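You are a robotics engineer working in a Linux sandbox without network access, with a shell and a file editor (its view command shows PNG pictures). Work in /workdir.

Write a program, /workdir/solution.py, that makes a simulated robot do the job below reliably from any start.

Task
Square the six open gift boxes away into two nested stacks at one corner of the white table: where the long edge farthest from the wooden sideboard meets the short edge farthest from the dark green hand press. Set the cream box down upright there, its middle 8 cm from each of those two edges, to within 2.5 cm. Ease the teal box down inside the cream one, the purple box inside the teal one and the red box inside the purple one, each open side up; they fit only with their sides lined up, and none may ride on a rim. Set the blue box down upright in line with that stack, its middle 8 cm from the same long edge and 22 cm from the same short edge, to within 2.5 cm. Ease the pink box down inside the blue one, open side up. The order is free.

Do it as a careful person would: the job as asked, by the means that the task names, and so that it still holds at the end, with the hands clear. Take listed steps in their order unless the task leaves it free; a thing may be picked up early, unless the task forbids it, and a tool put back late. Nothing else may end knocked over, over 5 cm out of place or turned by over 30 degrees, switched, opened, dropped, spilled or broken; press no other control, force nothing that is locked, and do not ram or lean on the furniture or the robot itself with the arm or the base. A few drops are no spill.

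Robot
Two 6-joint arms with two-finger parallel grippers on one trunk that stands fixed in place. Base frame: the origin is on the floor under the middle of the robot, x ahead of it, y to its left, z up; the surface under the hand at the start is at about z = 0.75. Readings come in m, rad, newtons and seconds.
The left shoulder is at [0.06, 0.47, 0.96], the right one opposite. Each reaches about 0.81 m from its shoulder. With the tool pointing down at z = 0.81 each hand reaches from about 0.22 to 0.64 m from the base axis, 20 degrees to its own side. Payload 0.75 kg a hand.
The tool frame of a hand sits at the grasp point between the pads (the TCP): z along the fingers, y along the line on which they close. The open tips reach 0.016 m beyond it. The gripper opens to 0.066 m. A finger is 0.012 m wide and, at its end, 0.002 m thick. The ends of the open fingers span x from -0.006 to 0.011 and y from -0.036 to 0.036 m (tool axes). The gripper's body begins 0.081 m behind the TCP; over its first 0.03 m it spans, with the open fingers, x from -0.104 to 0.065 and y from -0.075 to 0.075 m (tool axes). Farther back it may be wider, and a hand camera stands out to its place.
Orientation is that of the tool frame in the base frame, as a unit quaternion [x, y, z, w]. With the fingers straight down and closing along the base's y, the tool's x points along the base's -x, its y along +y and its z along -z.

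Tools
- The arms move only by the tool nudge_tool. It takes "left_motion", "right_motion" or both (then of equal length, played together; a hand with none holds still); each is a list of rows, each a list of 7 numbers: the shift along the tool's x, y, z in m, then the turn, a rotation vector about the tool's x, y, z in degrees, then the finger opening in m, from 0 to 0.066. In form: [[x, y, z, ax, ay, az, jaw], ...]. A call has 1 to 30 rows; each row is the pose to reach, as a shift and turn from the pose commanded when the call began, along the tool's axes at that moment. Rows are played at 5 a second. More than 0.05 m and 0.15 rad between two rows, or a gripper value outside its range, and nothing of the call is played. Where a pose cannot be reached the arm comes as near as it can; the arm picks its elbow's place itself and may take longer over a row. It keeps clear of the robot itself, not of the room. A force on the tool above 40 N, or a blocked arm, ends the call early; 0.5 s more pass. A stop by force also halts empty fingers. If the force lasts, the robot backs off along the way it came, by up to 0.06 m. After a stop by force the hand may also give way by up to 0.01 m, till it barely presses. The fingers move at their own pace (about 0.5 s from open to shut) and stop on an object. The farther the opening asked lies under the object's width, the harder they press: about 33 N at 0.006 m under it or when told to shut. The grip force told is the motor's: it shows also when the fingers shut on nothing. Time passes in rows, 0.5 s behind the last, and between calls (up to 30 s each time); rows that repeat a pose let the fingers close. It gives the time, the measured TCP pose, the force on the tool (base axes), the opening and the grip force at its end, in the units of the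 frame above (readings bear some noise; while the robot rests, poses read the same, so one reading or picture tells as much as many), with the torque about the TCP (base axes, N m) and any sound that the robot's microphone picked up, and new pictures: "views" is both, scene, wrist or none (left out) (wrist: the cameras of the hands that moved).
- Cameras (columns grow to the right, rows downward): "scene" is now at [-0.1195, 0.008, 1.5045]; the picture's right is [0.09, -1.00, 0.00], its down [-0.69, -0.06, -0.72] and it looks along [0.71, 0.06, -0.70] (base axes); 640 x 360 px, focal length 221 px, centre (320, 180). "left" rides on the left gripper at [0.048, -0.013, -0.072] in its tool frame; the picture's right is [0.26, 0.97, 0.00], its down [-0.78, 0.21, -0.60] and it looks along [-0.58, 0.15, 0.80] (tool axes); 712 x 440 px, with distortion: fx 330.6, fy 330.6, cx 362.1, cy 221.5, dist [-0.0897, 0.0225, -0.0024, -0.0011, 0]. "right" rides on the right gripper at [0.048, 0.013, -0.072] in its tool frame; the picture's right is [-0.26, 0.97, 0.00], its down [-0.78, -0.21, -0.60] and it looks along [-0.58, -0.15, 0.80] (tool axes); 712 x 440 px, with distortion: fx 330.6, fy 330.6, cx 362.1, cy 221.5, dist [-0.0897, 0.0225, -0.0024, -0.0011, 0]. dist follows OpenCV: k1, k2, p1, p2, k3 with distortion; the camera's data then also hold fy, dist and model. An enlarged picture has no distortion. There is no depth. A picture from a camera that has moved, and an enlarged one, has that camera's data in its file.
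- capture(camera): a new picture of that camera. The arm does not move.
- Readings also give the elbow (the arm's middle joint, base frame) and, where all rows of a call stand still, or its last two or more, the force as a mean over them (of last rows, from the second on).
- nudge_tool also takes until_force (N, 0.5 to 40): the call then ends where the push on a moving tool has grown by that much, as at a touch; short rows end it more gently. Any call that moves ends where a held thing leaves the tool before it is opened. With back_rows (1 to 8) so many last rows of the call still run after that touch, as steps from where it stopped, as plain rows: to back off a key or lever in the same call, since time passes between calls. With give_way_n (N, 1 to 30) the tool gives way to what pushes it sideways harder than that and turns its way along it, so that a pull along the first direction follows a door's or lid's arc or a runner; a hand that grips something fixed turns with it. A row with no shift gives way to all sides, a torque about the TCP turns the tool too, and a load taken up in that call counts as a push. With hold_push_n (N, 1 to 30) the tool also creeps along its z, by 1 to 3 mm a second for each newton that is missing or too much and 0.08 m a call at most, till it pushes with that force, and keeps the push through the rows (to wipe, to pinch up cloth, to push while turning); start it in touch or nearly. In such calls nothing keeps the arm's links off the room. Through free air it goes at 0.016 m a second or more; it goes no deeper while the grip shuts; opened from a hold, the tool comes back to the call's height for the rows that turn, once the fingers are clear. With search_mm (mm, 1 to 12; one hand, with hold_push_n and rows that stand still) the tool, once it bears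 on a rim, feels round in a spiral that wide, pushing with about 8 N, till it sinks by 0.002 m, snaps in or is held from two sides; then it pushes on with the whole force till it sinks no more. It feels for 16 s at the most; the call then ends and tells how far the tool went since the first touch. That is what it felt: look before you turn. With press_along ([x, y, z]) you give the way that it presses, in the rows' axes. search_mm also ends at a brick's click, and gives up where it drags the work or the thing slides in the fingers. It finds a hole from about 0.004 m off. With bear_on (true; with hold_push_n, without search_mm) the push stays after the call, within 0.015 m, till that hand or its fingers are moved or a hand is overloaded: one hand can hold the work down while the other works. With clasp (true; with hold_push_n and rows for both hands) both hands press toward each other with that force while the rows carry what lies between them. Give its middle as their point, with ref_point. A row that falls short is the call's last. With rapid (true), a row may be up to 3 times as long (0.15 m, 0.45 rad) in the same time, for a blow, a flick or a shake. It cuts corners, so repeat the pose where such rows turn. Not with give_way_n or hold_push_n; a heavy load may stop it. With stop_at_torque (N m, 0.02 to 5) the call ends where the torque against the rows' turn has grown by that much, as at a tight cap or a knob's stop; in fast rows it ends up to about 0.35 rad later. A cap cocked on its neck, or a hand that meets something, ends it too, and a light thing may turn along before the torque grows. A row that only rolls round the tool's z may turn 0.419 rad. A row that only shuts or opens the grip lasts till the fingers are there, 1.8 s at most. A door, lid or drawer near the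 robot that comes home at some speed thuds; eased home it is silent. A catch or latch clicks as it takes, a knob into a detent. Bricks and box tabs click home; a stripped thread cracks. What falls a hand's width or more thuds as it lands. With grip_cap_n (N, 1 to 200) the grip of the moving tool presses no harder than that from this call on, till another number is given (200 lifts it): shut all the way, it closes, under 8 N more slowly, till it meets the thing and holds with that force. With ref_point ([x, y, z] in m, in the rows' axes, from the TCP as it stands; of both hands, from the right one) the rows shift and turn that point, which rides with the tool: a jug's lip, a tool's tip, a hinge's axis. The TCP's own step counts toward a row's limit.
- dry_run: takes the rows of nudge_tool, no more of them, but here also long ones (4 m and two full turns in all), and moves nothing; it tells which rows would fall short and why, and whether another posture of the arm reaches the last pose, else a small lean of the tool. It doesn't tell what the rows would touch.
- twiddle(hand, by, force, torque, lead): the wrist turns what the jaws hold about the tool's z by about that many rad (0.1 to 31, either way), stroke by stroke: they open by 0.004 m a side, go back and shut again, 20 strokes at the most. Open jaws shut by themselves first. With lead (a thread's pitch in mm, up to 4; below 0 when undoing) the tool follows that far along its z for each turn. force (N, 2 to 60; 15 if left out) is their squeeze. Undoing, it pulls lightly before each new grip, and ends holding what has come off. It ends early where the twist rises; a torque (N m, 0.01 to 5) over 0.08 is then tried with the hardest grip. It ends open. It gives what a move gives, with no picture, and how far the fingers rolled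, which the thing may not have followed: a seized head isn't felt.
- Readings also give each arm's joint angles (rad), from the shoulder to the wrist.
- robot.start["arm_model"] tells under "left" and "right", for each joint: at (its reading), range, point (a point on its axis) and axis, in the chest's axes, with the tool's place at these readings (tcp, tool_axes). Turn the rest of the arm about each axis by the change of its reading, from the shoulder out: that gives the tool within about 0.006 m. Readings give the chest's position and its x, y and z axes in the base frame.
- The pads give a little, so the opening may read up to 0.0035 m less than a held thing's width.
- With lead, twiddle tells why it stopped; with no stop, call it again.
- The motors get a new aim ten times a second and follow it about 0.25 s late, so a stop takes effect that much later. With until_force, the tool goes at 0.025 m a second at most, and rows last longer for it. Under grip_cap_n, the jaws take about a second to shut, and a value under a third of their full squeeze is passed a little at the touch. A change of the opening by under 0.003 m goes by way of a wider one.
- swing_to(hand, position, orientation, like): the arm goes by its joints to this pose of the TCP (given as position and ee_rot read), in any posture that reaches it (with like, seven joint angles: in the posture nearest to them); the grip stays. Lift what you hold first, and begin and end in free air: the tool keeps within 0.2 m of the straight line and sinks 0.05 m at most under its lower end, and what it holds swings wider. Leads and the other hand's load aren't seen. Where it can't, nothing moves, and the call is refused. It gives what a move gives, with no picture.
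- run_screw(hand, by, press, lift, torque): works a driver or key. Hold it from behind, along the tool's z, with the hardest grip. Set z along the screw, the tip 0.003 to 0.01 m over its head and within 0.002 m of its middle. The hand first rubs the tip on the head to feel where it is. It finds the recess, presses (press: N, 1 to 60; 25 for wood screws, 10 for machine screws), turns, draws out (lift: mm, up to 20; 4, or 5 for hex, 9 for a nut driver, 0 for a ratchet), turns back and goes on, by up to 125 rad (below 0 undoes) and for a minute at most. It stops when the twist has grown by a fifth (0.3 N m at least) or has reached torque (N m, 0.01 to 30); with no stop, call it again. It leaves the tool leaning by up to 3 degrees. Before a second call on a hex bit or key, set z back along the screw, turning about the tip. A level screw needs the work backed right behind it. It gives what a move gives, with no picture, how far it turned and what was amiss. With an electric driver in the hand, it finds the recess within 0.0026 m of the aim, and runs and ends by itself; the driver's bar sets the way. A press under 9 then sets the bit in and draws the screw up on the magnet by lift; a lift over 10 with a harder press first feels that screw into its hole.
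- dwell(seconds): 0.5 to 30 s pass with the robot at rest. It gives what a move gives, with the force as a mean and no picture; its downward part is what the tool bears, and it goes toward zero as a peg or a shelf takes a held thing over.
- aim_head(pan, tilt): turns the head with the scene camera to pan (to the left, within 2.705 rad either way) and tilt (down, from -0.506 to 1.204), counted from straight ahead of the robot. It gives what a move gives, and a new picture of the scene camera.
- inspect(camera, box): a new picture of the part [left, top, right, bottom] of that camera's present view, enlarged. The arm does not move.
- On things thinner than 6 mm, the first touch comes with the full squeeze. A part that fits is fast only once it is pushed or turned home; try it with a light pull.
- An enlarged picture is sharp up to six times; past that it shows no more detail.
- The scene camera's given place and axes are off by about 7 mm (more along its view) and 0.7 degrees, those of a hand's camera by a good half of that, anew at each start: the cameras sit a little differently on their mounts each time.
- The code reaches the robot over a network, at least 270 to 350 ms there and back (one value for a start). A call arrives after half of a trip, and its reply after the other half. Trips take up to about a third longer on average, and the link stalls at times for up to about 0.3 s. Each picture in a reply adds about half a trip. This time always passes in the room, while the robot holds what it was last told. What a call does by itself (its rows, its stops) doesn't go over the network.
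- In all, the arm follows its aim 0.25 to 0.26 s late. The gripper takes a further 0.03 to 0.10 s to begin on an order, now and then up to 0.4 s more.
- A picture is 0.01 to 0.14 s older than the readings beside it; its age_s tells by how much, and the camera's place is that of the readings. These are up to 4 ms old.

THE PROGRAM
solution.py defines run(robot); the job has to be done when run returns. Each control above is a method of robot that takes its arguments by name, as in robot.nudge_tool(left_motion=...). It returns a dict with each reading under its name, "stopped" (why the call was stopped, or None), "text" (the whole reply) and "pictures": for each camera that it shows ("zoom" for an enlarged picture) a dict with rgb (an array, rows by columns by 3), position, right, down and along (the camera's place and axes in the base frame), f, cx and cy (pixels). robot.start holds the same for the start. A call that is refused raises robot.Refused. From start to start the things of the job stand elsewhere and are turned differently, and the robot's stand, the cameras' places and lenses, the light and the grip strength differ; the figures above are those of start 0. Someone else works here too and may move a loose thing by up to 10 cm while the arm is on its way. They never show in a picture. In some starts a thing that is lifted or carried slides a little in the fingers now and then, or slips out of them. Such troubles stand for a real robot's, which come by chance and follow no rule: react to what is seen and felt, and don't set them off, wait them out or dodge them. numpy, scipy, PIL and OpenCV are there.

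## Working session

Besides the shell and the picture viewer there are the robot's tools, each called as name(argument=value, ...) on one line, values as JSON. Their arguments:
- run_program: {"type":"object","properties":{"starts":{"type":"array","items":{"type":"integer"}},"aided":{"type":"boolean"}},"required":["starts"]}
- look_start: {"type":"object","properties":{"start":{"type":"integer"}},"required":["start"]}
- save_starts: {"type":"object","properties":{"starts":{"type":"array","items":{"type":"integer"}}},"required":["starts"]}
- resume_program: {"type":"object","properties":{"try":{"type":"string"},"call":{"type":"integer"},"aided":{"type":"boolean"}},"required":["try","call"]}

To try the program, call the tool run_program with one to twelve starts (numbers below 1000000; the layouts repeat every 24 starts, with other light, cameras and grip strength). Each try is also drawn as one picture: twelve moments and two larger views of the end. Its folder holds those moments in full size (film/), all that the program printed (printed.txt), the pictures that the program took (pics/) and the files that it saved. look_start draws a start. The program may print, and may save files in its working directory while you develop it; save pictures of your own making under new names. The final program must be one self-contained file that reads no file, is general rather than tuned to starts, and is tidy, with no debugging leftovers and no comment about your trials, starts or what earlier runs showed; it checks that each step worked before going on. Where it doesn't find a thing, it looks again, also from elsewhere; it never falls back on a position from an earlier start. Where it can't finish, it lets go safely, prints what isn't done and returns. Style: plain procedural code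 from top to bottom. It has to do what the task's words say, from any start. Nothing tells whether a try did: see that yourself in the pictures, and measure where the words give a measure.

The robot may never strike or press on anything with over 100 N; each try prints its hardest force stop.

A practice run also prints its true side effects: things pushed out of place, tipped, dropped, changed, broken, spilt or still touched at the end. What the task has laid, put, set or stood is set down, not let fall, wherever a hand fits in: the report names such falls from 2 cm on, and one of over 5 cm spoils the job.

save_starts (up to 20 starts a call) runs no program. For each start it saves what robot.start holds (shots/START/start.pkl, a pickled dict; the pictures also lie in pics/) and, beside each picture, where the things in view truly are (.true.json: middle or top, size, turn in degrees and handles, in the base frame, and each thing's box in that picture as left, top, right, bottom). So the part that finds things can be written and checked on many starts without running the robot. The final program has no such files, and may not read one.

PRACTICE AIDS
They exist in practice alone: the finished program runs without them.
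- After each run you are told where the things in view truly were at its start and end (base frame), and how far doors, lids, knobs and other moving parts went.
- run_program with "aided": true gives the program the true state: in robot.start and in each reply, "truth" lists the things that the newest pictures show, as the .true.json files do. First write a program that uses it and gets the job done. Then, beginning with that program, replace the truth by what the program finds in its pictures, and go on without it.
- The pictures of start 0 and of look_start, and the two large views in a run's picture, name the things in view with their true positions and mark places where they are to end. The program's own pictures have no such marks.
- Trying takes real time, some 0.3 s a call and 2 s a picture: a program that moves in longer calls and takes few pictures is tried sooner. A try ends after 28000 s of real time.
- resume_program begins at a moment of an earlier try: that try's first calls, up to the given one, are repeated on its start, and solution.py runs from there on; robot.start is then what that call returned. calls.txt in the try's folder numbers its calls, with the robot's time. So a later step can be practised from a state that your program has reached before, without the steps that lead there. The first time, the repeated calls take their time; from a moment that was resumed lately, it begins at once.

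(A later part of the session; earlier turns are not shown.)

```bash
cd /workdir && cat src/c_find.py src/d_arm.py
```

```text
# ---------------------------------------------------------------- finding the boxes and the table's corner

CELL = 0.002
GRID = np.stack(np.meshgrid(np.arange(0.12, 0.92, CELL), np.arange(-0.48, 0.52, CELL), indexing="ij"), -1)
ON_TABLE = np.array([0.02, 0.02, 0, 0, 0, 0.2])
IN_HAND = np.array([0.02, 0.02, 0.02, 0.15, 0.15, 0.15])
STILL = np.zeros(6)
COARSE, FINE = (6, 6, 4, 4, 2.5, 2.5, 1.5, 1.5), (2.5, 2.5, 1.5, 1.5)


def from_above(view, image, z):
    """The level z as it would look from straight above, on the grid."""
    return sample(image, project(view, np.dstack([GRID, np.full(GRID.shape[:2], z)])), cv2.BORDER_REPLICATE)


def paper_share(view, name, at, others):
    """The share of the box's visible outer walls that shows its colour."""
    half, height, _ = BOXES[name]
    eye = view["camera"][:3, 3]
    facing = SIDES @ unit(apply(np.linalg.inv(at), eye))
    points = apply(at, np.array([half * (SIDES[k] + s * SIDES[(k + 1) % 4]) + z * height * UP
                                 for k in range(4) if facing[k] > min(0.2, 0.9 * facing.max())
                                 for s in (-0.8, -0.55, -0.3, 0.3, 0.55, 0.8) for z in (0.3, 0.55, 0.8)]))
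    pixels = project(view, points)[None]
    seen = sample(view["free"], pixels)[0] > 0.99
    for other, other_at in others.items():
        if other != name:
            seen &= ~hidden_by(points, eye, other, other_at)
    colours = sample(view["image"], pixels)[0][seen]
    strength = tint(colours, name) / (colours.mean(1) + 0.05)
    if name == "cream":
        good = (strength > 0.02) & (np.ptp(colours, axis=1) < 0.4 * colours.mean(1))
    elif name in ("red", "pink"):
        good = (strength > 0.12) & ((colours[:, 1] < 0.4 * colours[:, 0]) == (name == "red"))
    else:
        good = strength > 0.15
    return good.sum() / max(len(good), 6)


def rim_candidates(view, name, z):
    """Upright poses at the level z whose rim runs along edges of the picture."""
    half, height, _ = BOXES[name]
    top = from_above(view, cv2.GaussianBlur(view["image"], (0, 0), 0.6), z + height)
    gx, gy = cv2.Sobel(top, cv2.CV_32F, 0, 1) / 8, cv2.Sobel(top, cv2.CV_32F, 1, 0) / 8
    power = cv2.blur((gx * gx + gy * gy).sum(2), (3, 3)) + 0.03 ** 2
    cos2 = cv2.blur((gx * gx - gy * gy).sum(2), (3, 3)) / power
    sin2 = cv2.blur((2 * gx * gy).sum(2), (3, 3)) / power
    size = int(1.5 * half / CELL)
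    x, y = CELL * np.mgrid[-size:size + 1, -size:size + 1]
    yaws, scores = np.radians(np.arange(0, 90, 5)), []
    for yaw in yaws:
        u, v = np.abs(x * np.cos(yaw) + y * np.sin(yaw)), np.abs(y * np.cos(yaw) - x * np.sin(yaw))
        kernel = np.exp(-0.5 * ((np.maximum(u, v) - half + WALL / 2) / CELL) ** 2) * np.sign(u - v)
        scores.append(cv2.filter2D(cos2 * np.float32(np.cos(2 * yaw)) + sin2 * np.float32(np.sin(2 * yaw)), -1,
                                   (kernel / np.abs(kernel).sum()).astype(np.float32)))
    best, which = np.max(scores, 0), np.argmax(scores, 0)
    peaks = np.argwhere((best >= cv2.dilate(best, np.ones((7, 7), np.uint8))) & (best > 0.1))
    peaks = sorted(map(tuple, peaks), key=lambda peak: -best[peak])[:80]
    return [(best[peak], upright(*GRID[peak], yaws[which[peak]], z)) for peak in peaks]


def find_box(view, name, others, z=TABLE_Z):
    """The pose of a box that stands upright anywhere at the level z, or None."""
    ranked = sorted(((score * paper_share(view, name, at, others), at) for score, at in rim_candidates(view, name, z)),
                    key=lambda candidate: -candidate[0])
    best_quality, best = 0.3, None
    for score, at in ranked[:4]:
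        if score > 0.03:
            boxes = {**others, name: at}
            refine([view], boxes, {name: ON_TABLE}, [STILL], COARSE[2:])
            share, count = agreement(view, name, boxes)
            quality = share * min(count / 60, 1) * paper_share(view, name, boxes[name], others)
            if quality > best_quality:
                best_quality, best = quality, boxes[name]
    return best


def line_profile(image, axis, offsets, spans, angle):
    """A grid image along parallel lines that cross this axis at these offsets; one row for each line."""
    line = offsets[:, None] + np.tan(angle) * spans
    rows, columns = (line, spans + 0 * line) if axis == 0 else (spans + 0 * line, line)
    return sample(image, (np.dstack([columns, rows]) - GRID[0, 0, ::-1]) / CELL)


def find_corner(view):
    """Pose of the table's near left corner, x along the short edge and y along the long one, or None.

    The robot stands at the long edge away from the sideboard, with the hand press far to its right.
    """
    top = from_above(view, cv2.GaussianBlur(view["image"], (0, 0), 0.8), TABLE_Z)
    free = from_above(view, view["free"], TABLE_Z)
    white = np.log(np.clip(top.min(2) - 1.5 * np.maximum(top[..., 0] - top[..., 2], 0), 0.05, 1.2))
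    rise_x, rise_y = (np.clip(slope, -0.15, 0.15) * free for slope in np.gradient(white))
    xs, ys, along_front = GRID[:, 0, 0], GRID[0, :, 1], np.arange(-0.3, 0.2, CELL)
    angles = np.radians(np.arange(-10, 10.1, 0.2))
    scores = np.array([line_profile(rise_x, 0, xs, along_front, angle).mean(1) for angle in angles])
    a, i = np.unravel_index(scores.argmax(), scores.shape)
    # The table top shows a front face; its upper edge is the last step before the even surface.
    behind = xs[i] + np.arange(-0.006, 0.032, CELL / 2)
    steps = np.abs(np.median(line_profile(np.gradient(top.mean(2), axis=0), 0, behind, along_front, angles[a]), 1))
    peaks = np.flatnonzero((steps[1:-1] > 0.025) & (steps[1:-1] >= np.maximum(steps[:-2], steps[2:])))
    if scores.max() < 0.05 or not len(peaks):
        return None
    front = behind[peaks[-1] + 1]
    along_left = front + np.arange(0.01, 0.42, CELL)
    falls = np.average(-line_profile(rise_y, 1, ys, along_left, -angles[a]), axis=1,
                       weights=np.where(along_left < front + 0.15, 3, 1))
    if falls.max() < 0.04:
        return None
    slope = np.tan(angles[a])
    return upright(*np.linalg.solve([[1, -slope], [slope, 1]], [front, ys[falls.argmax()]]), -angles[a])


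def find_fingertip(view, side):
    """Pixel of the leading corner of a wide open finger, in a view whose camera is given in the tool frame."""
    tip = TIP_CORNER + (0, side * WIDE_OPEN / 2, 0)
    guess = project(view, tip)
    way = unit(project(view, tip + 1e-3 * np.array([1, -0.7 * side, 0.5])) - guess)
    window = guess + np.dstack(np.meshgrid(*[np.arange(-60, 60, 1 / 3)] * 2))
    colours = sample(cv2.GaussianBlur(view["image"], (0, 0), 0.5), window)
    level = colours.max(2) + 2.5 * np.maximum(np.ptp(cv2.blur(colours, (7, 7)), axis=2) - 0.05, 0)
    dark = cv2.morphologyEx((level < 0.42).astype(np.uint8), cv2.MORPH_OPEN, np.ones((4, 4), np.uint8))
    count, labels, stats, _ = cv2.connectedComponentsWithStats(dark)
    if count < 2:
        return None
    finger = window[labels == 1 + stats[1:, cv2.CC_STAT_AREA].argmax()]
    corner = finger[np.argsort(finger @ way)[-4:]].mean(0)
    ring = corner + 7 * np.array([turn(2, angle)[:2, :2] @ way for angle in np.radians(np.arange(0, 360, 10))])
    around = sample(level, (ring[None] - window[0, 0]) * 3)[0]
    clear = around[np.r_[-8:9]].min() > 0.48 and 6 <= (around < 0.42).sum() <= 13
    return corner if clear and np.abs(corner - guess).max() < 52 else None


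# ---------------------------------------------------------------- the arms

def shoulder_of(hand):
    return np.array([0.06, -0.47 * SENSE[hand], 0.96])


def tool_pose(hand, q):
    """Forward kinematics of the six joints."""
    sense = SENSE[hand]
    waist = turn(2, sense * q[0])
    forearm = waist @ turn(1, q[1] + q[2])
    tool = forearm @ turn(2, sense * q[3]) @ turn(1, q[4]) @ turn(2, sense * q[5])
    links = UPPER_ARM * waist @ turn(1, q[1] + CRANK) + FOREARM * forearm + HAND * tool
    return pose(shoulder_of(hand) + links[:, 2], tool)


def joints_for(hand, tools):
    """Inverse kinematics of one pose or many; a pose out of reach gives the arm stretched toward it."""
    sense = SENSE[hand]
    wrist = tools[..., :3, 3] - HAND * tools[..., :3, 2] - shoulder_of(hand)
    cosine = ((wrist ** 2).sum(-1) - UPPER_ARM ** 2 - FOREARM ** 2) / (2 * UPPER_ARM * FOREARM)
    bend = np.arccos(np.clip(cosine, -1, np.cos(0.12)))
    lean = (np.arctan2(np.hypot(wrist[..., 0], wrist[..., 1]), wrist[..., 2])
            - np.arctan2(FOREARM * np.sin(bend), UPPER_ARM + FOREARM * np.cos(bend)))
    heading = np.arctan2(wrist[..., 1], wrist[..., 0])
    rest = np.swapaxes(turn(2, heading) @ turn(1, lean + bend), -1, -2) @ tools[..., :3, :3]
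    return np.stack([sense * heading, lean - CRANK, bend + CRANK,
                     sense * np.arctan2(rest[..., 1, 2], rest[..., 0, 2]), np.arccos(np.clip(rest[..., 2, 2], -1, 1)),
                     sense * np.arctan2(rest[..., 2, 1], -rest[..., 2, 0])], -1)


def stretch_of(q):
    """Distance from the shoulder to the wrist."""
    return np.sqrt(UPPER_ARM ** 2 + FOREARM ** 2 + 2 * UPPER_ARM * FOREARM * np.cos(q[..., 2] - CRANK))


def friction_lag(q, way):
    """How far each joint rests beyond its aim after turning this way (+1 or -1), through weight and friction."""
    lever = UPPER_ARM * np.sin(q[1] + CRANK) + FOREARM * np.sin(q[1] + q[2])
    sag = np.array([0, -3 + 58 * lever, 6, 0, 0.5, 0])
    friction = np.array([2.4, 4 + 33 * lever, 8, 2.7, 4, 2.7])
    return (sag - way * friction) / 1000


def joints_now(state, hand):
    return np.delete(state["readings"][hand + "_joint angles"], 2)


def true_tool(state, hand):
    """Where the tool is held to be: its reading, corrected by what the cameras last showed."""
    return displaced(tool_pose(hand, joints_now(state, hand)), state[hand]["error"])


def note_tool(state, hand, seen):
    state[hand]["error"] = difference(tool_pose(hand, joints_now(state, hand)), seen)


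def keep(state, reply):
    state["readings"].update({key: value for key, value in reply.items() if key != "pictures"})
    return reply


def play(state, hand, aims, jaw, look=False):
    """Send the arm through these joint aims, one to a row."""
    arm = state[hand]
    arm["jaw"] = arm["jaw"] if jaw is None else jaw
    tools = [arm["aim"]]
    for q in aims:
        last, step = tools[-1], difference(tools[-1], tool_pose(hand, q))
        count = int(max(np.linalg.norm(step[:3]) / 0.048, np.linalg.norm(step[3:]) / 0.14)) + 1
        tools += [displaced(last, step * (k + 1) / count) for k in range(count)]
    for first in range(1, len(tools), 30):
        rows = []
        for tool in tools[first:first + 30]:
            step = difference(np.eye(4), np.linalg.inv(arm["aim"]) @ tool)
            rows.append([*step[:3].tolist(), *np.degrees(step[3:]).tolist(), float(arm["jaw"])])
        views = "wrist" if look and first + 30 >= len(tools) else "none"
        reply = keep(state, state["robot"].nudge_tool(**{hand + "_motion": rows}, views=views))
        arm["aim"], arm["parked"] = tools[first + len(rows) - 1], False
        if reply["stopped"]:
            arm["aim"] = tool_pose(hand, joints_now(state, hand))
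            raise Setback(f"the {hand} arm was stopped: {reply['stopped']}")
    return reply["pictures"][hand] if look else None


def follow(state, hand, path, jaw=None, look=False, touching=False):
    """Take the joints along a path, aiming each one ahead by its friction, and learn from where they end."""
    arm, start = state[hand], joints_now(state, hand)
    way = np.where(np.diff(np.vstack([start, path]), axis=0) >= 0, 1, -1)
    busy = np.abs(path - start).max(0) > 0.0008
    resting = start - joints_for(hand, arm["aim"])
    lags = np.array([np.where(busy, friction_lag(q, w) + arm["learned"][(w > 0) * 1, range(6)], resting)
                     for q, w in zip(path, way)])
    picture = play(state, hand, [start - lags[0], *(path - lags), path[-1] - lags[-1]], jaw, look)
    if not touching:
        miss = np.clip(joints_now(state, hand) - path[-1], -0.006, 0.006)
        arm["learned"][(way[-1] > 0) * 1, range(6)] += 0.6 * miss * busy
        arm["learned"] = np.clip(arm["learned"], -0.015, 0.015)
    return picture


def eased(count):
    t = np.arange(1, count + 1) / count
    return t * t * (3 - 2 * t)


def move(state, hand, goals, speed=0.1, **options):
    """Move the tool in straight lines through these true poses."""
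    tools = [tool_pose(hand, joints_now(state, hand))]
    for goal in goals:
        last, step = tools[-1], difference(tools[-1], displaced(goal, -state[hand]["error"]))
        length = max(np.linalg.norm(step[:3]), 0.25 * np.linalg.norm(step[3:]))
        tools += [displaced(last, t * step) for t in eased(int(5 * length / speed) + 2)]
    path = joints_for(hand, np.array(tools))
    if np.abs(np.diff(path, axis=0)).max() > 1.0 or np.abs(path[:, 5]).max() > 3.04:
        raise Setback(f"the {hand} wrist cannot turn that far")
    return follow(state, hand, path[1:], **options)


def travel(state, hand, goal, **options):
    """Take the empty hand to a true pose by its joints, well above the table."""
    start, end = joints_now(state, hand), joints_for(hand, displaced(goal, -state[hand]["error"]))
    count = int((np.abs(end - start) / [0.07, 0.07, 0.1, 0.1, 0.1, 0.1]).max()) + 3
    return follow(state, hand, start + eased(count)[:, None] * (end - start), **options)


def set_jaw(state, hand, jaw, look=False):
    return play(state, hand, [joints_for(hand, state[hand]["aim"])] * 3, jaw, look)


def lookout(hand):
    """The pose in which a hand rests: out of the head's view of the boxes, its own camera on them."""
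    sense = SENSE[hand]
    return pose((0.31, -0.30 if hand == "right" else 0.48, 1.03),
                turn(2, sense * np.radians(75)) @ turn(1, np.radians(163)))


def park(state, hand):
    """Lift the empty hand clear and take it to its lookout."""
    arm, goal = state[hand], lookout(hand)
    if arm["parked"]:
        return
    if arm["aim"] is not None:
        now = true_tool(state, hand)
        if now[2, 3] < 0.93:
            move(state, hand, [raised(now, 0.94 - now[2, 3])])
        travel(state, hand, displaced(goal, arm["error"]), jaw=WIDE_OPEN)
    # A swing ends at an absolute aim, from which the relative rows are reckoned again.
    keep(state, state["robot"].swing_to(hand=hand, position=goal[:3, 3].tolist(),
                                        orientation=Rotation.from_matrix(goal[:3, :3]).as_quat().tolist(),
                                        like=np.insert(joints_for(hand, goal), 2, 0).tolist()))
    arm.update(aim=goal, parked=True, eye=None)
```

```bash
cd /workdir && cat src/e_plan.py dev.py t1.py t8.py mont.py
```

```text
# ---------------------------------------------------------------- choosing grips

GRIP_DEPTH = {"cream": 0.012, "teal": 0.008, "purple": 0.010, "red": 0.006, "blue": 0.012, "pink": 0.006}
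APPROACH_JAW = 0.02
FINGER_POINTS = np.array([[0.0025 + sx * (0.006 + 0.25 * up), sy * (APPROACH_JAW / 2 + 0.002 + 0.5 * up), 0.016 - up]
                          for up in (0, 0.01, 0.02, 0.035, 0.05) for sx in (-1, 1) for sy in (-1, 1)])
BODY_POINTS = np.array([[x, y, -0.081] for x in (-0.104, -0.06, 0, 0.065) for y in (-0.075, -0.035, 0, 0.035, 0.075)]
                       + [[0.06, y, -0.066] for y in (-0.02, 0.02)])


def contents(state, name):
    """The boxes that lie inside this one, from the outermost in."""
    inner = [n for n, host in state["inside"].items() if host == name]
    return inner + contents(state, inner[0]) if inner else []


def gap_between(a, a_at, b, b_at):
    """The gap between the footprints of two boxes; below zero they overlap."""
    gaps = []
    for one, one_at, two, two_at in ((a, a_at, b, b_at), (b, b_at, a, a_at)):
        corners = apply(np.linalg.inv(one_at) @ two_at, BOXES[two][0] * (SIDES + np.roll(SIDES, 1, 0)))
        gaps.append((corners @ SIDES.T).min(0).max() - BOXES[one][0])
    return max(gaps)


def grips_on(hand, name, depth):
    """All pinches on the walls of a box: tool poses in the box's frame, and a cost for each."""
    half, height, _ = BOXES[name]
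    tools, costs = [], []
    for k, out in enumerate(SIDES):
        for flip in (1, -1):
            closing = flip * SENSE[hand] * out
            square = np.column_stack([np.cross(closing, -UP), closing, -UP])
            for lean in np.radians(np.arange(-48, 49, 8)):
                for along in (0, 0.3, -0.3):
                    rotation = square @ turn(1, lean)
                    tip = ((half - WALL / 2) * out + along * half * SIDES[(k + 1) % 4]
                           + (height - depth + 0.006 * abs(np.sin(lean))) * UP)
                    tools.append(pose(tip - rotation @ TIP_MIDDLE, rotation))
                    costs.append((lean / 0.35) ** 2 + 1.5 * abs(along) + 0.8 * (flip < 0))
    return np.array(tools), np.array(costs)


def stance_costs(state, hand, tools, obstacles):
    """A cost for standing with the tool in each of these poses, infinite where it cannot; and the joints."""
    q = joints_for(hand, tools)
    lifted = tools.copy()
    lifted[:, 2, 3] += 0.07
    stretch = np.maximum(stretch_of(q), stretch_of(joints_for(hand, lifted)))
    cost = (np.maximum(stretch - 0.53, 0) / 0.025) ** 2 + (np.maximum(np.abs(q[:, 5]) - 2.4, 0) / 0.3) ** 2
    cost[(stretch > 0.597) | (stretch < 0.22) | (q[:, 4] < 0.35) | (np.abs(q[:, 5]) > 2.85) | (q[:, 1] > 1.18)] = np.inf
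    points = np.vstack([FINGER_POINTS, BODY_POINTS]) @ np.swapaxes(tools[:, :3, :3], 1, 2) + tools[:, None, :3, 3]
    lowest = points[:, len(FINGER_POINTS):, 2].min(1) - TABLE_Z
    cost += np.where(lowest < 0.035, np.inf, (np.maximum(0.085 - lowest, 0) / 0.02) ** 2)
    for name, at in obstacles.items():
        local = apply(np.linalg.inv(at), points)
        room = np.maximum(np.abs(local[..., :2]).max(-1) - BOXES[name][0], local[..., 2] - BOXES[name][1]).min(1)
        cost += np.where(room < -0.004, np.inf, (np.maximum(0.012 - room, 0) / 0.005) ** 2)
    return cost, q


def plan_carry(state, name, start, goal, host=None):
    """The best way to take a box from one pose to another: (cost, hand, grip, goal turned by quarters)."""
    load = [name] + contents(state, name)
    others = {n: at for n, at in state["boxes"].items() if n not in load}
    stack = [n for n in others if n == host or host in contents(state, n)]
    best = (np.inf, None, None, None)
    for hand in SENSE:
        grips, costs = grips_on(hand, name, GRIP_DEPTH[name])
        at_start, q_start = stance_costs(state, hand, start @ grips, others)
        for quarter in range(4):
            end = goal @ pose(rotation=turn(2, quarter * np.pi / 2))
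            at_end, q_end = stance_costs(state, hand, end @ grips, {n: others[n] for n in others if n not in stack})
            twist = abs(yaw_of(end @ np.linalg.inv(start)))
            total = costs * (2 if host else 1) + at_start + at_end + 0.4 * twist ** 2
            total[(np.abs(q_end - q_start)[:, 5] > 2.9) | (twist > 2.5)] = np.inf
            if total.min() < best[0]:
                best = (total.min(), hand, grips[total.argmin()], end)
    return best


def place_of(state, name):
    """Where the task wants one of the two outer boxes."""
    from_long, from_short = PLACES[name]
    return state["corner"] @ pose((from_long, -from_short, 0))


def goal_of(state, name):
    return raised(state["boxes"][HOSTS[name]], FLOOR) if name in HOSTS else place_of(state, name)


def free_spots(state, name, reserved):
    """Poses on the bare front part of the table where this box can stand for a while."""
    load = [name] + contents(state, name)
    taken = [(n, at) for n, at in state["boxes"].items() if n not in load] + [(n, place_of(state, n)) for n in reserved]
    spots = [state["corner"] @ pose((x, -y, 0))
             for x in np.arange(0.07, 0.26, 0.03) for y in np.arange(0.07, 0.62, 0.03)]
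    return [spot for spot in spots if all(gap_between(name, spot, n, at) > 0.025 for n, at in taken)]


def plan_by_way_of_spot(state, name, reserved):
    """The best first leg to a free spot from which the box can go on to its goal, with the cost of both legs."""
    start, goal, best = state["boxes"][name], goal_of(state, name), (np.inf, None, None, None)

    def farthest_reach(spot):
        return sum(min(max(np.linalg.norm((at[:3, 3] - shoulder_of(hand))[:2]), 0.45)
                       + max(np.linalg.norm((spot[:3, 3] - shoulder_of(hand))[:2]), 0.45) for hand in SENSE) ** 4
                   for at in (start, goal))

    for spot in sorted(free_spots(state, name, reserved), key=farthest_reach)[:12]:
        first = plan_carry(state, name, start, spot)
        if first[0] < best[0]:
            cost = first[0] + plan_carry(state, name, spot, goal, HOSTS.get(name))[0]
            best = min(best, (cost, *first[1:]), key=lambda plan: plan[0])
    return best

import pickle,glob,sys,time,numpy as np,cv2
np.set_printoptions(precision=2,suppress=True,linewidth=190)
for _f in sorted(glob.glob('/workdir/src/*.py')): exec(compile(open(_f).read(),_f,'exec'))
def tnames(truth):
    out={};sm=[]
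    for t in truth:
        n={'large':'cream','wide':'teal','tall':'purple','medium':'blue'}.get(t['name'].split()[0]) if 'gift' in t['name'] else None
        if n: out[n]=t
        elif t['name']=='small gift box': sm.append(t)
    sm.sort(key=lambda t:t['centre'][0])
    if len(sm)==2: out['red'],out['pink']=sm
    return {n:upright(t['centre'][0],t['centre'][1],np.radians(t['yaw'])) for n,t in out.items()}
def draw(view,boxes,scale=1,names=None):
    im=np.clip(view['image']*190,0,255).astype(np.uint8)[...,::-1].copy()
    im[view['free']<0.5,0]=90
    im=cv2.resize(im,None,fx=scale,fy=scale,interpolation=cv2.INTER_CUBIC)
    for n in (names or boxes):
        P,off,o,w=measure_edges(view,n,boxes[n],boxes,2.0)
        for p,ww in zip(project(view,P),w):
            cv2.circle(im,tuple(np.round(((p+0.5)*scale-0.5)*16).astype(int)),20,(0,255,0) if ww>0.12 else (0,0,255),-1,cv2.LINE_AA,4)
    return im
def tile(ims,cols,out):
    h=max(i.shape[0] for i in ims);w=max(i.shape[1] for i in ims);M=np.zeros((h*((len(ims)+cols-1)//cols),w*cols,3),np.uint8)
    for k,i in enumerate(ims):M[k//cols*h:k//cols*h+i.shape[0],k%cols*w:k%cols*w+i.shape[1]]=i
    cv2.imwrite(out,M)
from dev import *
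ims=[]
for s in range(1,9):
    L=pickle.load(open(f'runs/006_start{s}/log.pkl','rb'));P={t:r for t,r,c in L}
    T=tnames(P['head']['truth']);p=P['over']['pictures']['zoom'];t0=time.time()
    v=make_view(p,camera_of(p));B={}
    for n in ['red','pink','purple','teal','blue','cream']:
        a=find_box(v,n,B)
        if a is not None:B[n]=a
    t1=time.time()
    refine([v],B,{n:ON_TABLE for n in B},[np.array([0,0,0.01,0.015,0.015,0])],COARSE[2:]+FINE)
    c=find_corner(v)
    st=[t for t in P['head']['truth'] if t['name'].startswith('table')]
    print(s,'%.1f %.1f'%(t1-t0,time.time()-t1),'cam',difference(camera_of(p),v['camera'])*[1e3,1e3,1e3,57,57,57],'corner',None if c is None else ((c[:2,3]-st[0]['top'][:2]-[-0.13,0.98])*1e3 if st else c[:2,3],round(np.degrees(yaw_of(c)),2)))
    print('   ',' | '.join('%s %.1f %.1f %.1f a%.2f p%.2f'%(n[:2],*(B[n][:2,3]-T[n][:2,3])*1e3,np.degrees(square_angle(yaw_of(B[n])-yaw_of(T[n]))),agreement(v,n,B)[0],paper_share(v,n,B[n],B)) for n in B if n in T))
    ims.append(draw(v,B))
tile(ims[:6],2,'v/a.png')
from dev import *
import json
def layout(s):
    T={}
    for c in ('scene','left','right'):
      for ss in (s,s+24):
        if ss<40:
          for t in json.load(open(f'shots/{ss}/pics/000_{c}.true.json'))['things']: T[(t['name'],tuple(t.get('centre',t.get('top'))))]=t
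    st=[t for t in T.values() if t['name'].startswith('table')]
    top=st[0]['top'] if st else {7:[0.46,-0.65],17:[0.36,-0.65]}[s]
    return tnames(list(T.values())),upright(top[0]-0.13,top[1]+0.98,0)
def desc(pl):
    g=pl[2];return '%s%.1f/%d'%(pl[1][0],pl[0],round(np.degrees(np.arccos(-g[2,2])))) if pl[1] else 'none'
if __name__=='__main__':
  for s in range(24):
    B,c=layout(s);S={'boxes':B,'corner':c,'inside':{}};o=[];t0=time.time()
    for n in ['cream','teal','purple','red','blue','pink']:
        d=plan_carry(S,n,B[n],goal_of(S,n),HOSTS.get(n));x=n[:2]+':'+desc(d)
        if d[0]>6:
            r=plan_by_way_of_spot(S,n,[]);x+='|'+desc(r)
            if r[1]:x+='+'+desc(plan_carry(S,n,r[3],goal_of(S,n),HOSTS.get(n)))
        B[n]=goal_of(S,n)
        if n in HOSTS:S['inside'][n]=HOSTS[n]
        o.append(x)
    print(s,' '.join(o),'%.0fs'%(time.time()-t0))
import sys
from PIL import Image
def mont(files,out,cols,scale=1.0):
    ims=[Image.open(f).convert('RGB') for f in files]
    w=max(i.width for i in ims);h=max(i.height for i in ims)
    w=int(w*scale);h=int(h*scale)
    rows=(len(ims)+cols-1)//cols
    M=Image.new('RGB',(w*cols,h*rows))
    for k,i in enumerate(ims):
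        M.paste(i.resize((int(i.width*scale),int(i.height*scale)),Image.LANCZOS),((k%cols)*w,(k//cols)*h))
    M.save(out)
if __name__=='__main__':
    mont(sys.argv[4:],sys.argv[1],int(sys.argv[2]),float(sys.argv[3]))
```

```bash
cd /workdir && cat solution.py && cat t4.py t6.py t7.py && time python3 t1.py
```

```text
import numpy as np, pickle, time
from scipy.spatial.transform import Rotation as Rot
np.set_printoptions(precision=4,suppress=True,linewidth=160)
LOG=[]
CMD={}
LAST={}
def rec(tag,r):
    LAST.update({k:v for k,v in r.items() if k not in('pictures','truth')})
    LOG.append((tag,{k:v for k,v in r.items()},{h:(c[0].copy(),c[1].copy(),c[2]) for h,c in CMD.items()}))
    return r
def save():
    pickle.dump(LOG,open('log.pkl','wb'))
def meas(h):
    return np.array(LAST[h+'_position']),Rot.from_quat(LAST[h+'_ee_rot']).as_matrix()
def down(yaw=0,tilt=0):
    return Rot.from_euler('z',yaw,degrees=True).as_matrix()@np.diag([-1.,1,-1])@Rot.from_euler('y',tilt,degrees=True).as_matrix()
def init(robot):
    rec('start',robot.start)
    for h in('left','right'):
        p,R=meas(h);CMD[h]=[p,down(),0.066]
def move(robot,h,p=None,R=None,jaw=None,step=0.03,hold=0,tag='',**kw):
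    p0,R0,j0=CMD[h]
    p=p0 if p is None else np.array(p,float);R=R0 if R is None else R;jaw=j0 if jaw is None else jaw
    d=R0.T@(p-p0);w=Rot.from_matrix(R0.T@R).as_rotvec()
    n=int(max(1,np.ceil(np.linalg.norm(d)/step),np.ceil(np.linalg.norm(w)/0.13)))
    rows=[[*map(float,d*k/n),*map(float,np.degrees(w)*k/n),float(jaw)] for k in range(1,n+1)]
    rows+=[rows[-1]]*hold
    r=robot.nudge_tool(**{h+'_motion':rows},**kw)
    CMD[h]=[p,R,jaw]
    rec(tag,r)
    pm,Rm=meas(h)
    if r["stopped"]: print(tag,r["stopped"])
    return r
def truth(r,name):
    return [(t['centre'],t['yaw'],t['tilt'],t['foot_top_z']) for t in (r.get('truth',{}) if isinstance(r.get('truth'),list) else r.get('truth',{}).get('things',[])) if t['name'].startswith(name)]
SIDE={'left':-1.0,'right':1.0}
UP,CRANK,FORE,HANDL=0.30585,0.196,0.3,0.1997
def rz(a):
    c,s=np.cos(a),np.sin(a);return np.array([[c,-s,0],[s,c,0],[0,0,1.]])
def ry(a):
    c,s=np.cos(a),np.sin(a);return np.array([[c,0,s],[0,1.,0],[-s,0,c]])
def sh(h): return np.array([0.06,-0.47*SIDE[h],0.96])
def fk(h,q):
    g=SIDE[h];A=rz(g*q[0]);B=A@ry(q[1]+q[2]);R=B@rz(g*q[3])@ry(q[4])@rz(g*q[5])
    return sh(h)+UP*(A@ry(q[1]+CRANK))[:,2]+FORE*B[:,2]+HANDL*R[:,2],R
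def ik(h,p,R):
    g=SIDE[h];w=p-HANDL*R[:,2]-sh(h);d=np.linalg.norm(w)
    c=(d*d-UP**2-FORE**2)/(2*UP*FORE)
    if abs(c)>1:return None
    b=np.arccos(c);a=np.arctan2(np.hypot(w[0],w[1]),w[2])-np.arctan2(FORE*np.sin(b),UP+FORE*c)
    hd=np.arctan2(w[1],w[0]);M=(rz(hd)@ry(a+b)).T@R
    return np.array([g*hd,a-CRANK,b+CRANK,g*np.arctan2(M[1,2],M[0,2]),np.arccos(M[2,2]),g*np.arctan2(M[2,1],-M[2,0])])
JJ=[0,1,3,4,5,6]
def swing(robot,h,p,R):
    r=robot.swing_to(hand=h,position=list(map(float,p)),orientation=list(map(float,Rot.from_matrix(R).as_quat())))
    CMD[h]=[np.array(p,float),R,CMD[h][2]];rec('swing',r);print(r['time'],r['stopped'],meas(h)[0]-p)
def proj(c,P):
    d=np.array(P)-c['position'];z=d@c['along'];x=d@c['right']/z;y=d@c['down']/z
    if 'dist' in c:
        k=c['dist'];r2=x*x+y*y;s=1+k[0]*r2+k[1]*r2*r2;x*=s;y*=s
    return c['cx']+c['f']*x,c['cy']+c['f']*y,z
def zoom(robot,name,c,P,half,tag):
    u,v,z=proj(c,P);H,W=c['rgb'].shape[:2];a=max(W/12,c['f']*half/z);b=a*H/W
    return rec(tag,robot.inspect(camera=name,box=[int(max(0,u-a)),int(max(0,v-b)),int(min(W,u+a)),int(min(H,v+b))]))
def run(robot):
    init(robot)
    rng=np.random.default_rng(int(robot.start['left_position'][0]*1e4))
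    try:
        swing(robot,'right',[0.33,-0.38,1.0],down(80))
        swing(robot,'left',[0.30,0.52,1.0],down(-80))
        r=rec('head',robot.aim_head(pan=0.05,tilt=0.88));sc=r['pictures']['scene']
        T={t['name']:t for t in r['truth']}
        zoom(robot,'scene',sc,[0.44,0.03,0.77],0.45,'over')
        zoom(robot,'scene',sc,T['large gift box']['centre'],0.1,'near')
        for h in SIDE:
            c=rec('cap',robot.capture(camera=h))['pictures'][h]
            zoom(robot,h,c,[0.42,0.08,0.77],0.26,'over_'+h)
            zoom(robot,h,c,T['large gift box']['centre'],0.1,'near_'+h)
        for h in ('left','right'):
            name='wide gift box' if h=='left' else 'small gift box'
            t=T[name];cen=np.array(t['centre']);g=SIDE[h]
            yaw=(t['yaw']+45)%90-45+90*g
            R=down(yaw);top=0.75+t['size'][2]
            p=np.r_[cen[:2],top]+g*R[:,1]*t['size'][0]/2
            if ik(h,p+[0,0,0.1],R) is not None:
                move(robot,h,p+[0,0,0.12],R,views='wrist',tag='w1')
                move(robot,h,p+[0,0,0.055],R,jaw=0.02,views='wrist',tag='w2')
                move(robot,h,p+[0,0,0.15],R,jaw=0.066,tag='up')
            for k in range(5):
                while True:
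                    p=np.array([rng.uniform(0.27,0.62),-g*rng.uniform(-0.02,0.3),rng.uniform(0.91,0.96)])
                    R=down(-g*rng.uniform(-130,40)*1.0,rng.uniform(-30,30)*(k%2))
                    q=ik(h,p,R)
                    if q is not None and q[2]>0.6 and q[4]>0.4 and abs(q[5])<2.8 and abs(q[3])<1.3:break
                move(robot,h,p,R,tag='go',hold=1)
                for j in range(6):
                    dq=rng.uniform(-1,1,6)*[0.03,0.05,0.05,0.08,0.05,0.05]
                    move(robot,h,*fk(h,q+dq),tag='j',step=0.012,hold=1)
            move(robot,h,CMD[h][0]*[1,1,0]+[0,0,1.0],tag='up')
            move(robot,h,[0.3,-0.45*g,1.0],down(80*g),tag='park')
    finally:
        save()
        print('done')
from dev import *
import dev
RES={}
def bundle(s,verbose=True):
    L=pickle.load(open(f'runs/006_start{s}/log.pkl','rb'));P={t:r for t,r,c in L}
    T=tnames(P['head']['truth']);p=P['over']['pictures']['zoom']
    v=make_view(p,camera_of(p));B=dict(T);aim_camera(v,list(B),B,21)
    refine([v],B,{n:ON_TABLE*0.02 for n in B},[np.array([.01,.01,0.01,0.015,0.015,.015])],COARSE[2:]+FINE)
    V=[v];G=[camera_of(p)]
    p=P['near']['pictures']['zoom'];V.append(make_view(p,v['camera']));G.append(camera_of(p))
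    for h in ('left','right'):
        p=P['over_'+h]['pictures']['zoom'];w=make_view(p,camera_of(p))
        aim_camera(w,list(B),B,90,np.radians([-6,-3,0,3,6]))
        refine([w],B,{},[np.array([.01,.01,.01,.1,.1,.1])],(10,10)+COARSE,fixed=list(B))
        V.append(w);G.append(camera_of(p))
        p=P['near_'+h]['pictures']['zoom'];V.append(make_view(p,w['camera']));G.append(camera_of(p))
    refine(V,B,{n:np.array([.0003,.0003,0,0,0,.005]) for n in B},[np.array([.005,.005,.005,.01,.01,.01])]*len(V),COARSE[2:]+FINE)
    if verbose:
        print(s,' | '.join('%s %.1f %.1f %.1f'%(n[:2],*(B[n][:2,3]-T[n][:2,3])*1e3,np.degrees(square_angle(yaw_of(B[n])-yaw_of(T[n])))) for n in B))
        for k in (0,2,4): print('    ',k,difference(G[k],V[k]['camera'])*[1e3,1e3,1e3,57.3,57.3,57.3],difference(V[k+1]['camera'],V[k]['camera'])*[1e3,1e3,1e3,57.3,57.3,57.3],np.array([agreement(V[k],n,B)[0] for n in B]))
    for k,w in enumerate(V):
        for n in B:
            Pt,off,o,wt=measure_edges(w,n,B[n],B,2.0)
            if not len(Pt):continue
            loc=apply(np.linalg.inv(B[n]),Pt);a,h,_=BOXES[n];eye=apply(np.linalg.inv(B[n]),w['camera'][:3,3])
            mm=o*np.linalg.norm(Pt-w['camera'][:3,3],axis=1)/w['f']*1e3
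            wall=(loc@SIDES.T).argmax(1);fac=(SIDES@eye>a)[wall];r=np.abs(loc[:,:2]).max(1)
            cls=np.where(loc[:,2]<0.003,'bottom',np.where(loc[:,2]<h-0.0025,'vert',np.where(r<a-ROUNDING,np.where(fac,'near_in','far_in'),np.where(fac,'near_out','far_out'))))
            for c,m,ww in zip(cls,mm,wt):
                if ww>0.2:RES.setdefault((n,k%2,c),[]).append(m)
    return V,B
if __name__=='__main__':
    for s in range(1,9):V,B=bundle(s)
    for n in BOXES:
        for z in (0,1): print(n,z,' '.join('%s %.2f(%.2f,%d)'%(c,np.median(RES[n,z,c]),np.std(RES[n,z,c]),len(RES[n,z,c])) for c in ('bottom','vert','near_in','near_out','far_in','far_out') if (n,z,c) in RES))
from dev import *
from scipy.optimize import least_squares
def tool_of(r,h): return pose(r[h+'_position'],Rotation.from_quat(r[h+'_ee_rot']).as_matrix())
def tip_pixel(view,tip,side):
    guess=project(view,tip);way=unit(project(view,tip+1e-3*np.array([1,-0.7*side,0.5]))-guess)
    grid=guess+np.stack(np.meshgrid(*[np.arange(-45,45,0.25)]*2),-1)
    patch=sample(view['image'].max(2),grid)
    dark=cv2.morphologyEx((patch<0.42).astype(np.uint8),cv2.MORPH_OPEN,np.ones((5,5),np.uint8))
    n,lab,st,_=cv2.connectedComponentsWithStats(dark)
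    if n<2:return None
    px=grid[lab==1+st[1:,4].argmax()];c=px[np.argsort(px@way)[-6:]].mean(0)
    if np.abs(c-guess).max()>38:return None
    ring=c+6*np.array([turn(2,a)[:2,:2]@way for a in np.radians([-80,-40,0,40,80])])
    if sample(view['image'].max(2),ring[None]).min()<0.5:return None
    return c
TIP=np.array([0.0085,0.0,0.016])
OUT={}
def do(s,tag,r,h):
    p=r['pictures'][h];m=np.linalg.inv(tool_of(r,h))@camera_of(p);v=make_view(p,m);w=r[h+'_width']
    tips=[TIP+[0,sd*w/2,0] for sd in (-1,1)];px=[tip_pixel(v,t,sd) for t,sd in zip(tips,(-1,1))]
    if any(x is None for x in px):return
    f=least_squares(lambda d:(project(v,np.array(tips)-d)-px).ravel(),np.zeros(3),x_scale=1e-3)
    OUT.setdefault((s,h),[]).append((tag,f.x*1e3,np.abs(f.fun).max()))
for s in range(1,9):
    L=pickle.load(open(f'runs/006_start{s}/log.pkl','rb'));last={}
    for t,r,c in L:
        last={**last,**r}
        for h in r.get('pictures',{}):
            if h in('left','right'):do(s,t,last,h)
for k,v in OUT.items(): print(k,' '.join('%s%s %.1f'%x for x in v))
OUT={}
for s in range(40):
    r=pickle.load(open(f'shots/{s}/start.pkl','rb'))
    for h in('left','right'):do(s,'s',r,h)
for h in('left','right'):
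    A=np.array([np.r_[v[0][1],v[0][2]] for k,v in OUT.items() if k[1]==h]);print(h,len(A),np.median(A,0),A.mean(0),A.std(0))
r=pickle.load(open(f'shots/3/start.pkl','rb'))
for h in('left','right'):print((np.linalg.inv(tool_of(r,h))@camera_of(r['pictures'][h])*1000))
exec(open('t6.py').read().split('TIP=')[0].replace("if np.abs(c-guess).max()>38:return None","if np.abs(c-guess).max()>42:return 'far'").replace("<0.5:return None","<0.5:return 'ring%s'%c").replace('0.42','0.40'))
TIP=np.array([0.0085,0.0,0.016])
for s in (1,2,4,8):
  for h in('left','right'):
    L=pickle.load(open(f'runs/006_start{s}/log.pkl','rb'));last={}
    for t,r,c in L:
        last={**last,**r}
        if h in r.get('pictures',{}) and t!='w2':
            p=r['pictures'][h];m=np.linalg.inv(tool_of(last,h))@camera_of(p);v=make_view(p,m);w=last[h+'_width']
            print(s,h,t,w,m[:3,3]*1e3,Rotation.from_matrix(m[:3,:3]).as_rotvec()*57.3,[tip_pixel(v,TIP+[0,sd*w/2,0],sd) for sd in(-1,1)])
1 1.5 0.2 cam [ 0.   -0.   -1.66  0.34  0.51 -0.  ] corner (array([-8.,  0.]), np.float64(0.0))
    re -6.3 0.0 0.3 a0.92 p0.83 | pi -7.8 0.6 0.5 a0.80 p1.00 | pu -9.5 -0.3 0.2 a0.63 p1.00 | te -9.0 -1.8 0.2 a0.73 p1.00 | bl -11.6 -1.3 0.5 a0.74 p0.94 | cr -7.6 -0.8 0.3 a0.80 p0.94
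2 1.5 0.2 cam [-0.   -0.    9.1   0.38  0.32 -0.  ] corner (array([-8., -6.]), np.float64(0.0))
    re -7.8 -1.6 -0.7 a0.97 p0.81 | pi -9.4 -2.5 -0.4 a0.82 p1.00 | pu -9.2 -3.6 -0.0 a0.91 p1.00 | te -8.4 -4.7 0.3 a0.83 p0.94 | bl -10.9 -5.8 0.2 a0.80 p1.00 | cr -7.4 -2.5 -0.7 a0.81 p0.94
3 1.5 0.2 cam [ 0.   -0.   -3.13  0.12  0.3   0.  ] corner (array([-14.,  -2.]), np.float64(0.0))
    re -14.9 2.8 -0.1 a0.85 p1.00 | pi -15.9 2.2 -0.1 a0.77 p0.94 | pu -16.3 1.6 0.0 a0.72 p1.00 | te -16.1 0.5 0.4 a0.80 p1.00 | bl -18.1 0.7 -0.6 a0.67 p1.00 | cr -15.0 2.0 -0.4 a0.72 p0.92
4 1.4 0.2 cam [ 0.    0.   -2.08 -0.13  0.41  0.  ] corner (array([-7.06, -1.91]), np.float64(-0.4))
    re -10.2 -1.6 0.2 a0.96 p0.64 | pi -10.4 -2.6 -0.3 a0.87 p1.00 | pu -8.3 -2.8 -0.6 a0.83 p1.00 | te -6.6 -2.2 -0.3 a0.75 p1.00 | bl -8.5 -3.7 -0.4 a0.87 p1.00 | cr -8.1 -2.3 -0.2 a0.80 p1.00
5 1.4 0.2 cam [ 0.   -0.    6.07  0.61  0.29 -0.  ] corner (array([-2.1 , -7.94]), np.float64(-0.4))
    re -3.7 -5.8 0.0 a0.87 p1.00 | pi -4.2 -6.3 0.3 a0.85 p0.97 | pu -4.9 -7.5 -0.1 a0.73 p1.00 | te -4.9 -8.5 -0.6 a0.63 p0.78 | bl -7.5 -10.9 -0.1 a0.92 p1.00 | cr -3.6 -6.2 -0.8 a0.85 p1.00
6 1.4 0.2 cam [-0.   -0.   11.51  0.09  0.47  0.  ] corner (array([-6.94, -2.09]), np.float64(0.4))
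    re -4.6 2.0 0.6 a0.91 p1.00 | pi -6.5 2.5 0.4 a0.76 p0.94 | pu -7.0 1.5 1.0 a0.84 p1.00 | te -8.3 0.1 0.7 a0.77 p0.92 | bl -10.1 0.8 1.3 a0.74 p1.00 | cr -5.9 0.6 0.3 a0.60 p1.00
7 1.5 0.2 cam [ 0.   -0.    2.41  0.13  0.55 -0.  ] corner (array([ -6., -10.]), np.float64(0.0))
    re -5.6 -4.8 0.4 a0.99 p1.00 | pi -6.4 -6.0 0.3 a0.88 p1.00 | pu -7.6 -6.5 0.2 a0.76 p1.00 | te -7.0 -7.6 0.3 a0.75 p0.92 | bl -9.1 -7.8 -0.3 a0.76 p1.00 | cr -6.6 -6.0 -0.2 a0.91 p1.00
8 1.5 0.2 cam [ 0.    0.    7.3  -0.01  0.49 -0.  ] corner (array([-4.,  0.]), np.float64(0.0))
    re -3.2 1.7 0.3 a0.97 p0.61 | pi -5.1 1.0 0.5 a0.89 p1.00 | pu -4.9 -0.5 -0.1 a0.73 p1.00 | te -4.3 -1.2 -0.7 a0.75 p0.97 | bl -7.0 -1.7 -0.1 a0.78 p1.00 | cr -3.1 0.2 0.1 a0.80 p1.00
real	0m14.173s
user	0m14.190s
sys	0m0.455s
```

View /workdir/start0/pics/000_scene.png

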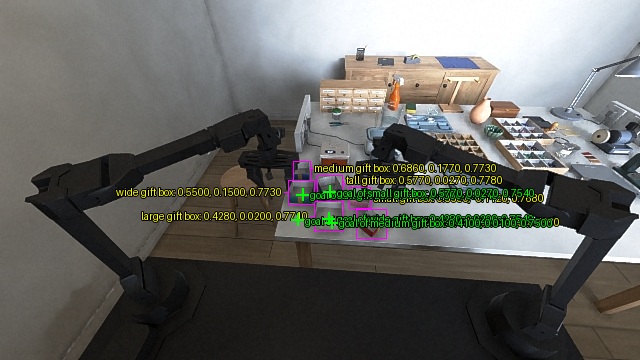

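```bash
cd /workdir && df -h . | tail -1 && du -sh runs && ls runs/006_start1 runs/006_start1/pics | head -50 && head -20 runs/006_start1/calls.txt && python3 -c "
import pickle
L=pickle.load(open('runs/006_start1/log.pkl','rb'))
for t,r,c in L[:8]:
    print(t,[k for k in r], {k:{kk:(vv if kk!='rgb' else vv.shape) for kk,vv in v.items()} for k,v in r.get('pictures',{}).items()} if t in('over','cap') else '')
print(L[3][1]['truth'][:3]); print(L[3][1]['text'])
"
```

```text
/dev/vda        252G  1.8G   80G   3% /
241M	runs
runs/006_start1:
calls.txt
film
film.png
log.pkl
pics
printed.txt
solution.py

runs/006_start1/pics:
000_left.json
000_left.png
000_right.json
000_right.png
000_scene.json
000_scene.png
004_scene.json
004_scene.png
005_zoom.json
005_zoom.png
006_zoom.json
006_zoom.png
007_left.json
007_left.png
008_zoom.json
008_zoom.png
009_zoom.json
009_zoom.png
010_right.json
010_right.png
011_zoom.json
011_zoom.png
012_zoom.json
012_zoom.png
013_left.json
013_left.png
015_left.json
015_left.png
066_right.json
066_right.png
067_right.json
067_right.png
1 2.3 s swing_to
2 5.2 s swing_to
3 6.8 s aim_head
4 7.3 s inspect
5 8.0 s inspect
6 8.5 s capture
7 9.0 s inspect
8 9.5 s inspect
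9 10.0 s capture
10 10.5 s inspect
11 11.0 s inspect
12 14.6 s nudge_tool
13 16.2 s nudge_tool
14 18.1 s nudge_tool
15 21.8 s nudge_tool
16 23.6 s nudge_tool
17 25.4 s nudge_tool
18 27.1 s nudge_tool
19 28.6 s nudge_tool
20 30.6 s nudge_tool
start ['stopped', 'text', 'time', 'left_position', 'left_ee_rot', 'left_force', 'left_moment', 'left_width', 'left_grasp_force', 'left_joint angles', 'left_elbow', 'right_position', 'right_ee_rot', 'right_force', 'right_moment', 'right_width', 'right_grasp_force', 'right_joint angles', 'right_elbow', 'chest position', 'chest axes', 'head pan, tilt', 'truth', 'pictures', 'arm_model'] 
swing ['stopped', 'text', 'time', 'left_position', 'left_ee_rot', 'left_force', 'left_moment', 'left_width', 'left_grasp_force', 'left_joint angles', 'left_elbow', 'right_position', 'right_ee_rot', 'right_force', 'right_moment', 'right_width', 'right_grasp_force', 'right_joint angles', 'right_elbow', 'chest position', 'chest axes', 'head pan, tilt', 'truth', 'pictures'] 
swing ['stopped', 'text', 'time', 'left_position', 'left_ee_rot', 'left_force', 'left_moment', 'left_width', 'left_grasp_force', 'left_joint angles', 'left_elbow', 'right_position', 'right_ee_rot', 'right_force', 'right_moment', 'right_width', 'right_grasp_force', 'right_joint angles', 'right_elbow', 'chest position', 'chest axes', 'head pan, tilt', 'truth', 'pictures'] 
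head ['stopped', 'text', 'time', 'left_position', 'left_ee_rot', 'left_force', 'left_moment', 'left_width', 'left_grasp_force', 'left_joint angles', 'left_elbow', 'right_position', 'right_ee_rot', 'right_force', 'right_moment', 'right_width', 'right_grasp_force', 'right_joint angles', 'right_elbow', 'chest position', 'chest axes', 'head pan, tilt', 'truth', 'pictures'] 
over ['stopped', 'text', '2.61 times; it has an f, cx and cy of its own', 'truth', 'pictures'] {'zoom': {'position': array([-0.1253,  0.0042,  1.4952]), 'right': array([ 0.051 , -0.9987,  0.    ]), 'down': array([-0.7701, -0.0393, -0.6367]), 'along': array([ 0.6359,  0.0325, -0.7711]), 'f': 652.9, 'cx': 318.7, 'cy': 163.0, 'age_s': 0.12, 'rgb': (360, 640, 3)}}
near ['stopped', 'text', '5.98 times; it has an f, cx and cy of its own', 'truth', 'pictures'] 
cap ['stopped', 'text', 'taken', 'truth', 'pictures'] {'left': {'position': array([0.2808, 0.5643, 1.0674]), 'right': array([ 0.9056,  0.4235, -0.0202]), 'down': array([ 0.352 , -0.7246,  0.5925]), 'along': array([ 0.2363, -0.5436, -0.8054]), 'f': 330.6, 'cx': 362.1, 'cy': 221.5, 'fy': 330.6, 'dist': array([-0.0897,  0.0225, -0.0024, -0.0011,  0.    ]), 'model': 'radial', 'age_s': 0.1, 'rgb': (440, 712, 3)}}
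over_left ['stopped', 'text', '2.08 times; it has an f, cx and cy of its own', 'truth', 'pictures'] 
[{'name': 'large gift box', 'centre': [0.36, -0.03, 0.771], 'size': [0.111, 0.111, 0.042], 'yaw': -90.0, 'tilt': 0, 'foot_top_z': [0.75, 0.792]}, {'name': 'table front strip', 'top': [0.41, -0.75, 0.75], 'size': [1.9, 0.23], 'yaw': -90.0}, {'name': 'wide gift box', 'centre': [0.495, 0.172, 0.773], 'size': [0.101, 0.101, 0.047], 'yaw': 152.0, 'tilt': 0, 'foot_top_z': [0.75, 0.797]}]
time: 6.8
left_position: [0.3005, 0.5192, 0.9944]
left_ee_rot: [0.641, 0.767, -0.008, -0.007]
left_force: [12.3, 1.8, 4.2]
left_moment: [-0.11, 0.32, 0.03]
left_width: 0.0659
left_grasp_force: 0.0
left_joint angles: [-0.201, -0.333, 0.0, 2.136, -0.002, 1.361, -1.595]
left_elbow: [0.0188, 0.4622, 1.2631]
right_position: [0.3301, -0.3796, 0.9931]
right_ee_rot: [-0.641, 0.768, 0.006, -0.013]
right_force: [7.8, 2.5, 0.6]
right_moment: [0.02, 0.06, 0.01]
right_width: 0.0659
right_grasp_force: 0.1
right_joint angles: [0.323, -0.197, 0.0, 2.014, 0.0, 1.353, -1.07]
right_elbow: [0.0601, -0.4699, 1.266]
chest position: [-0.0, 0.0001, 0.9602]
chest axes: [[1.0, 0.0, 0.0], [0.0, 1.0, 0.0], [0.0, 0.0, 1.0]]
head pan, tilt: [0.051, 0.881]
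```

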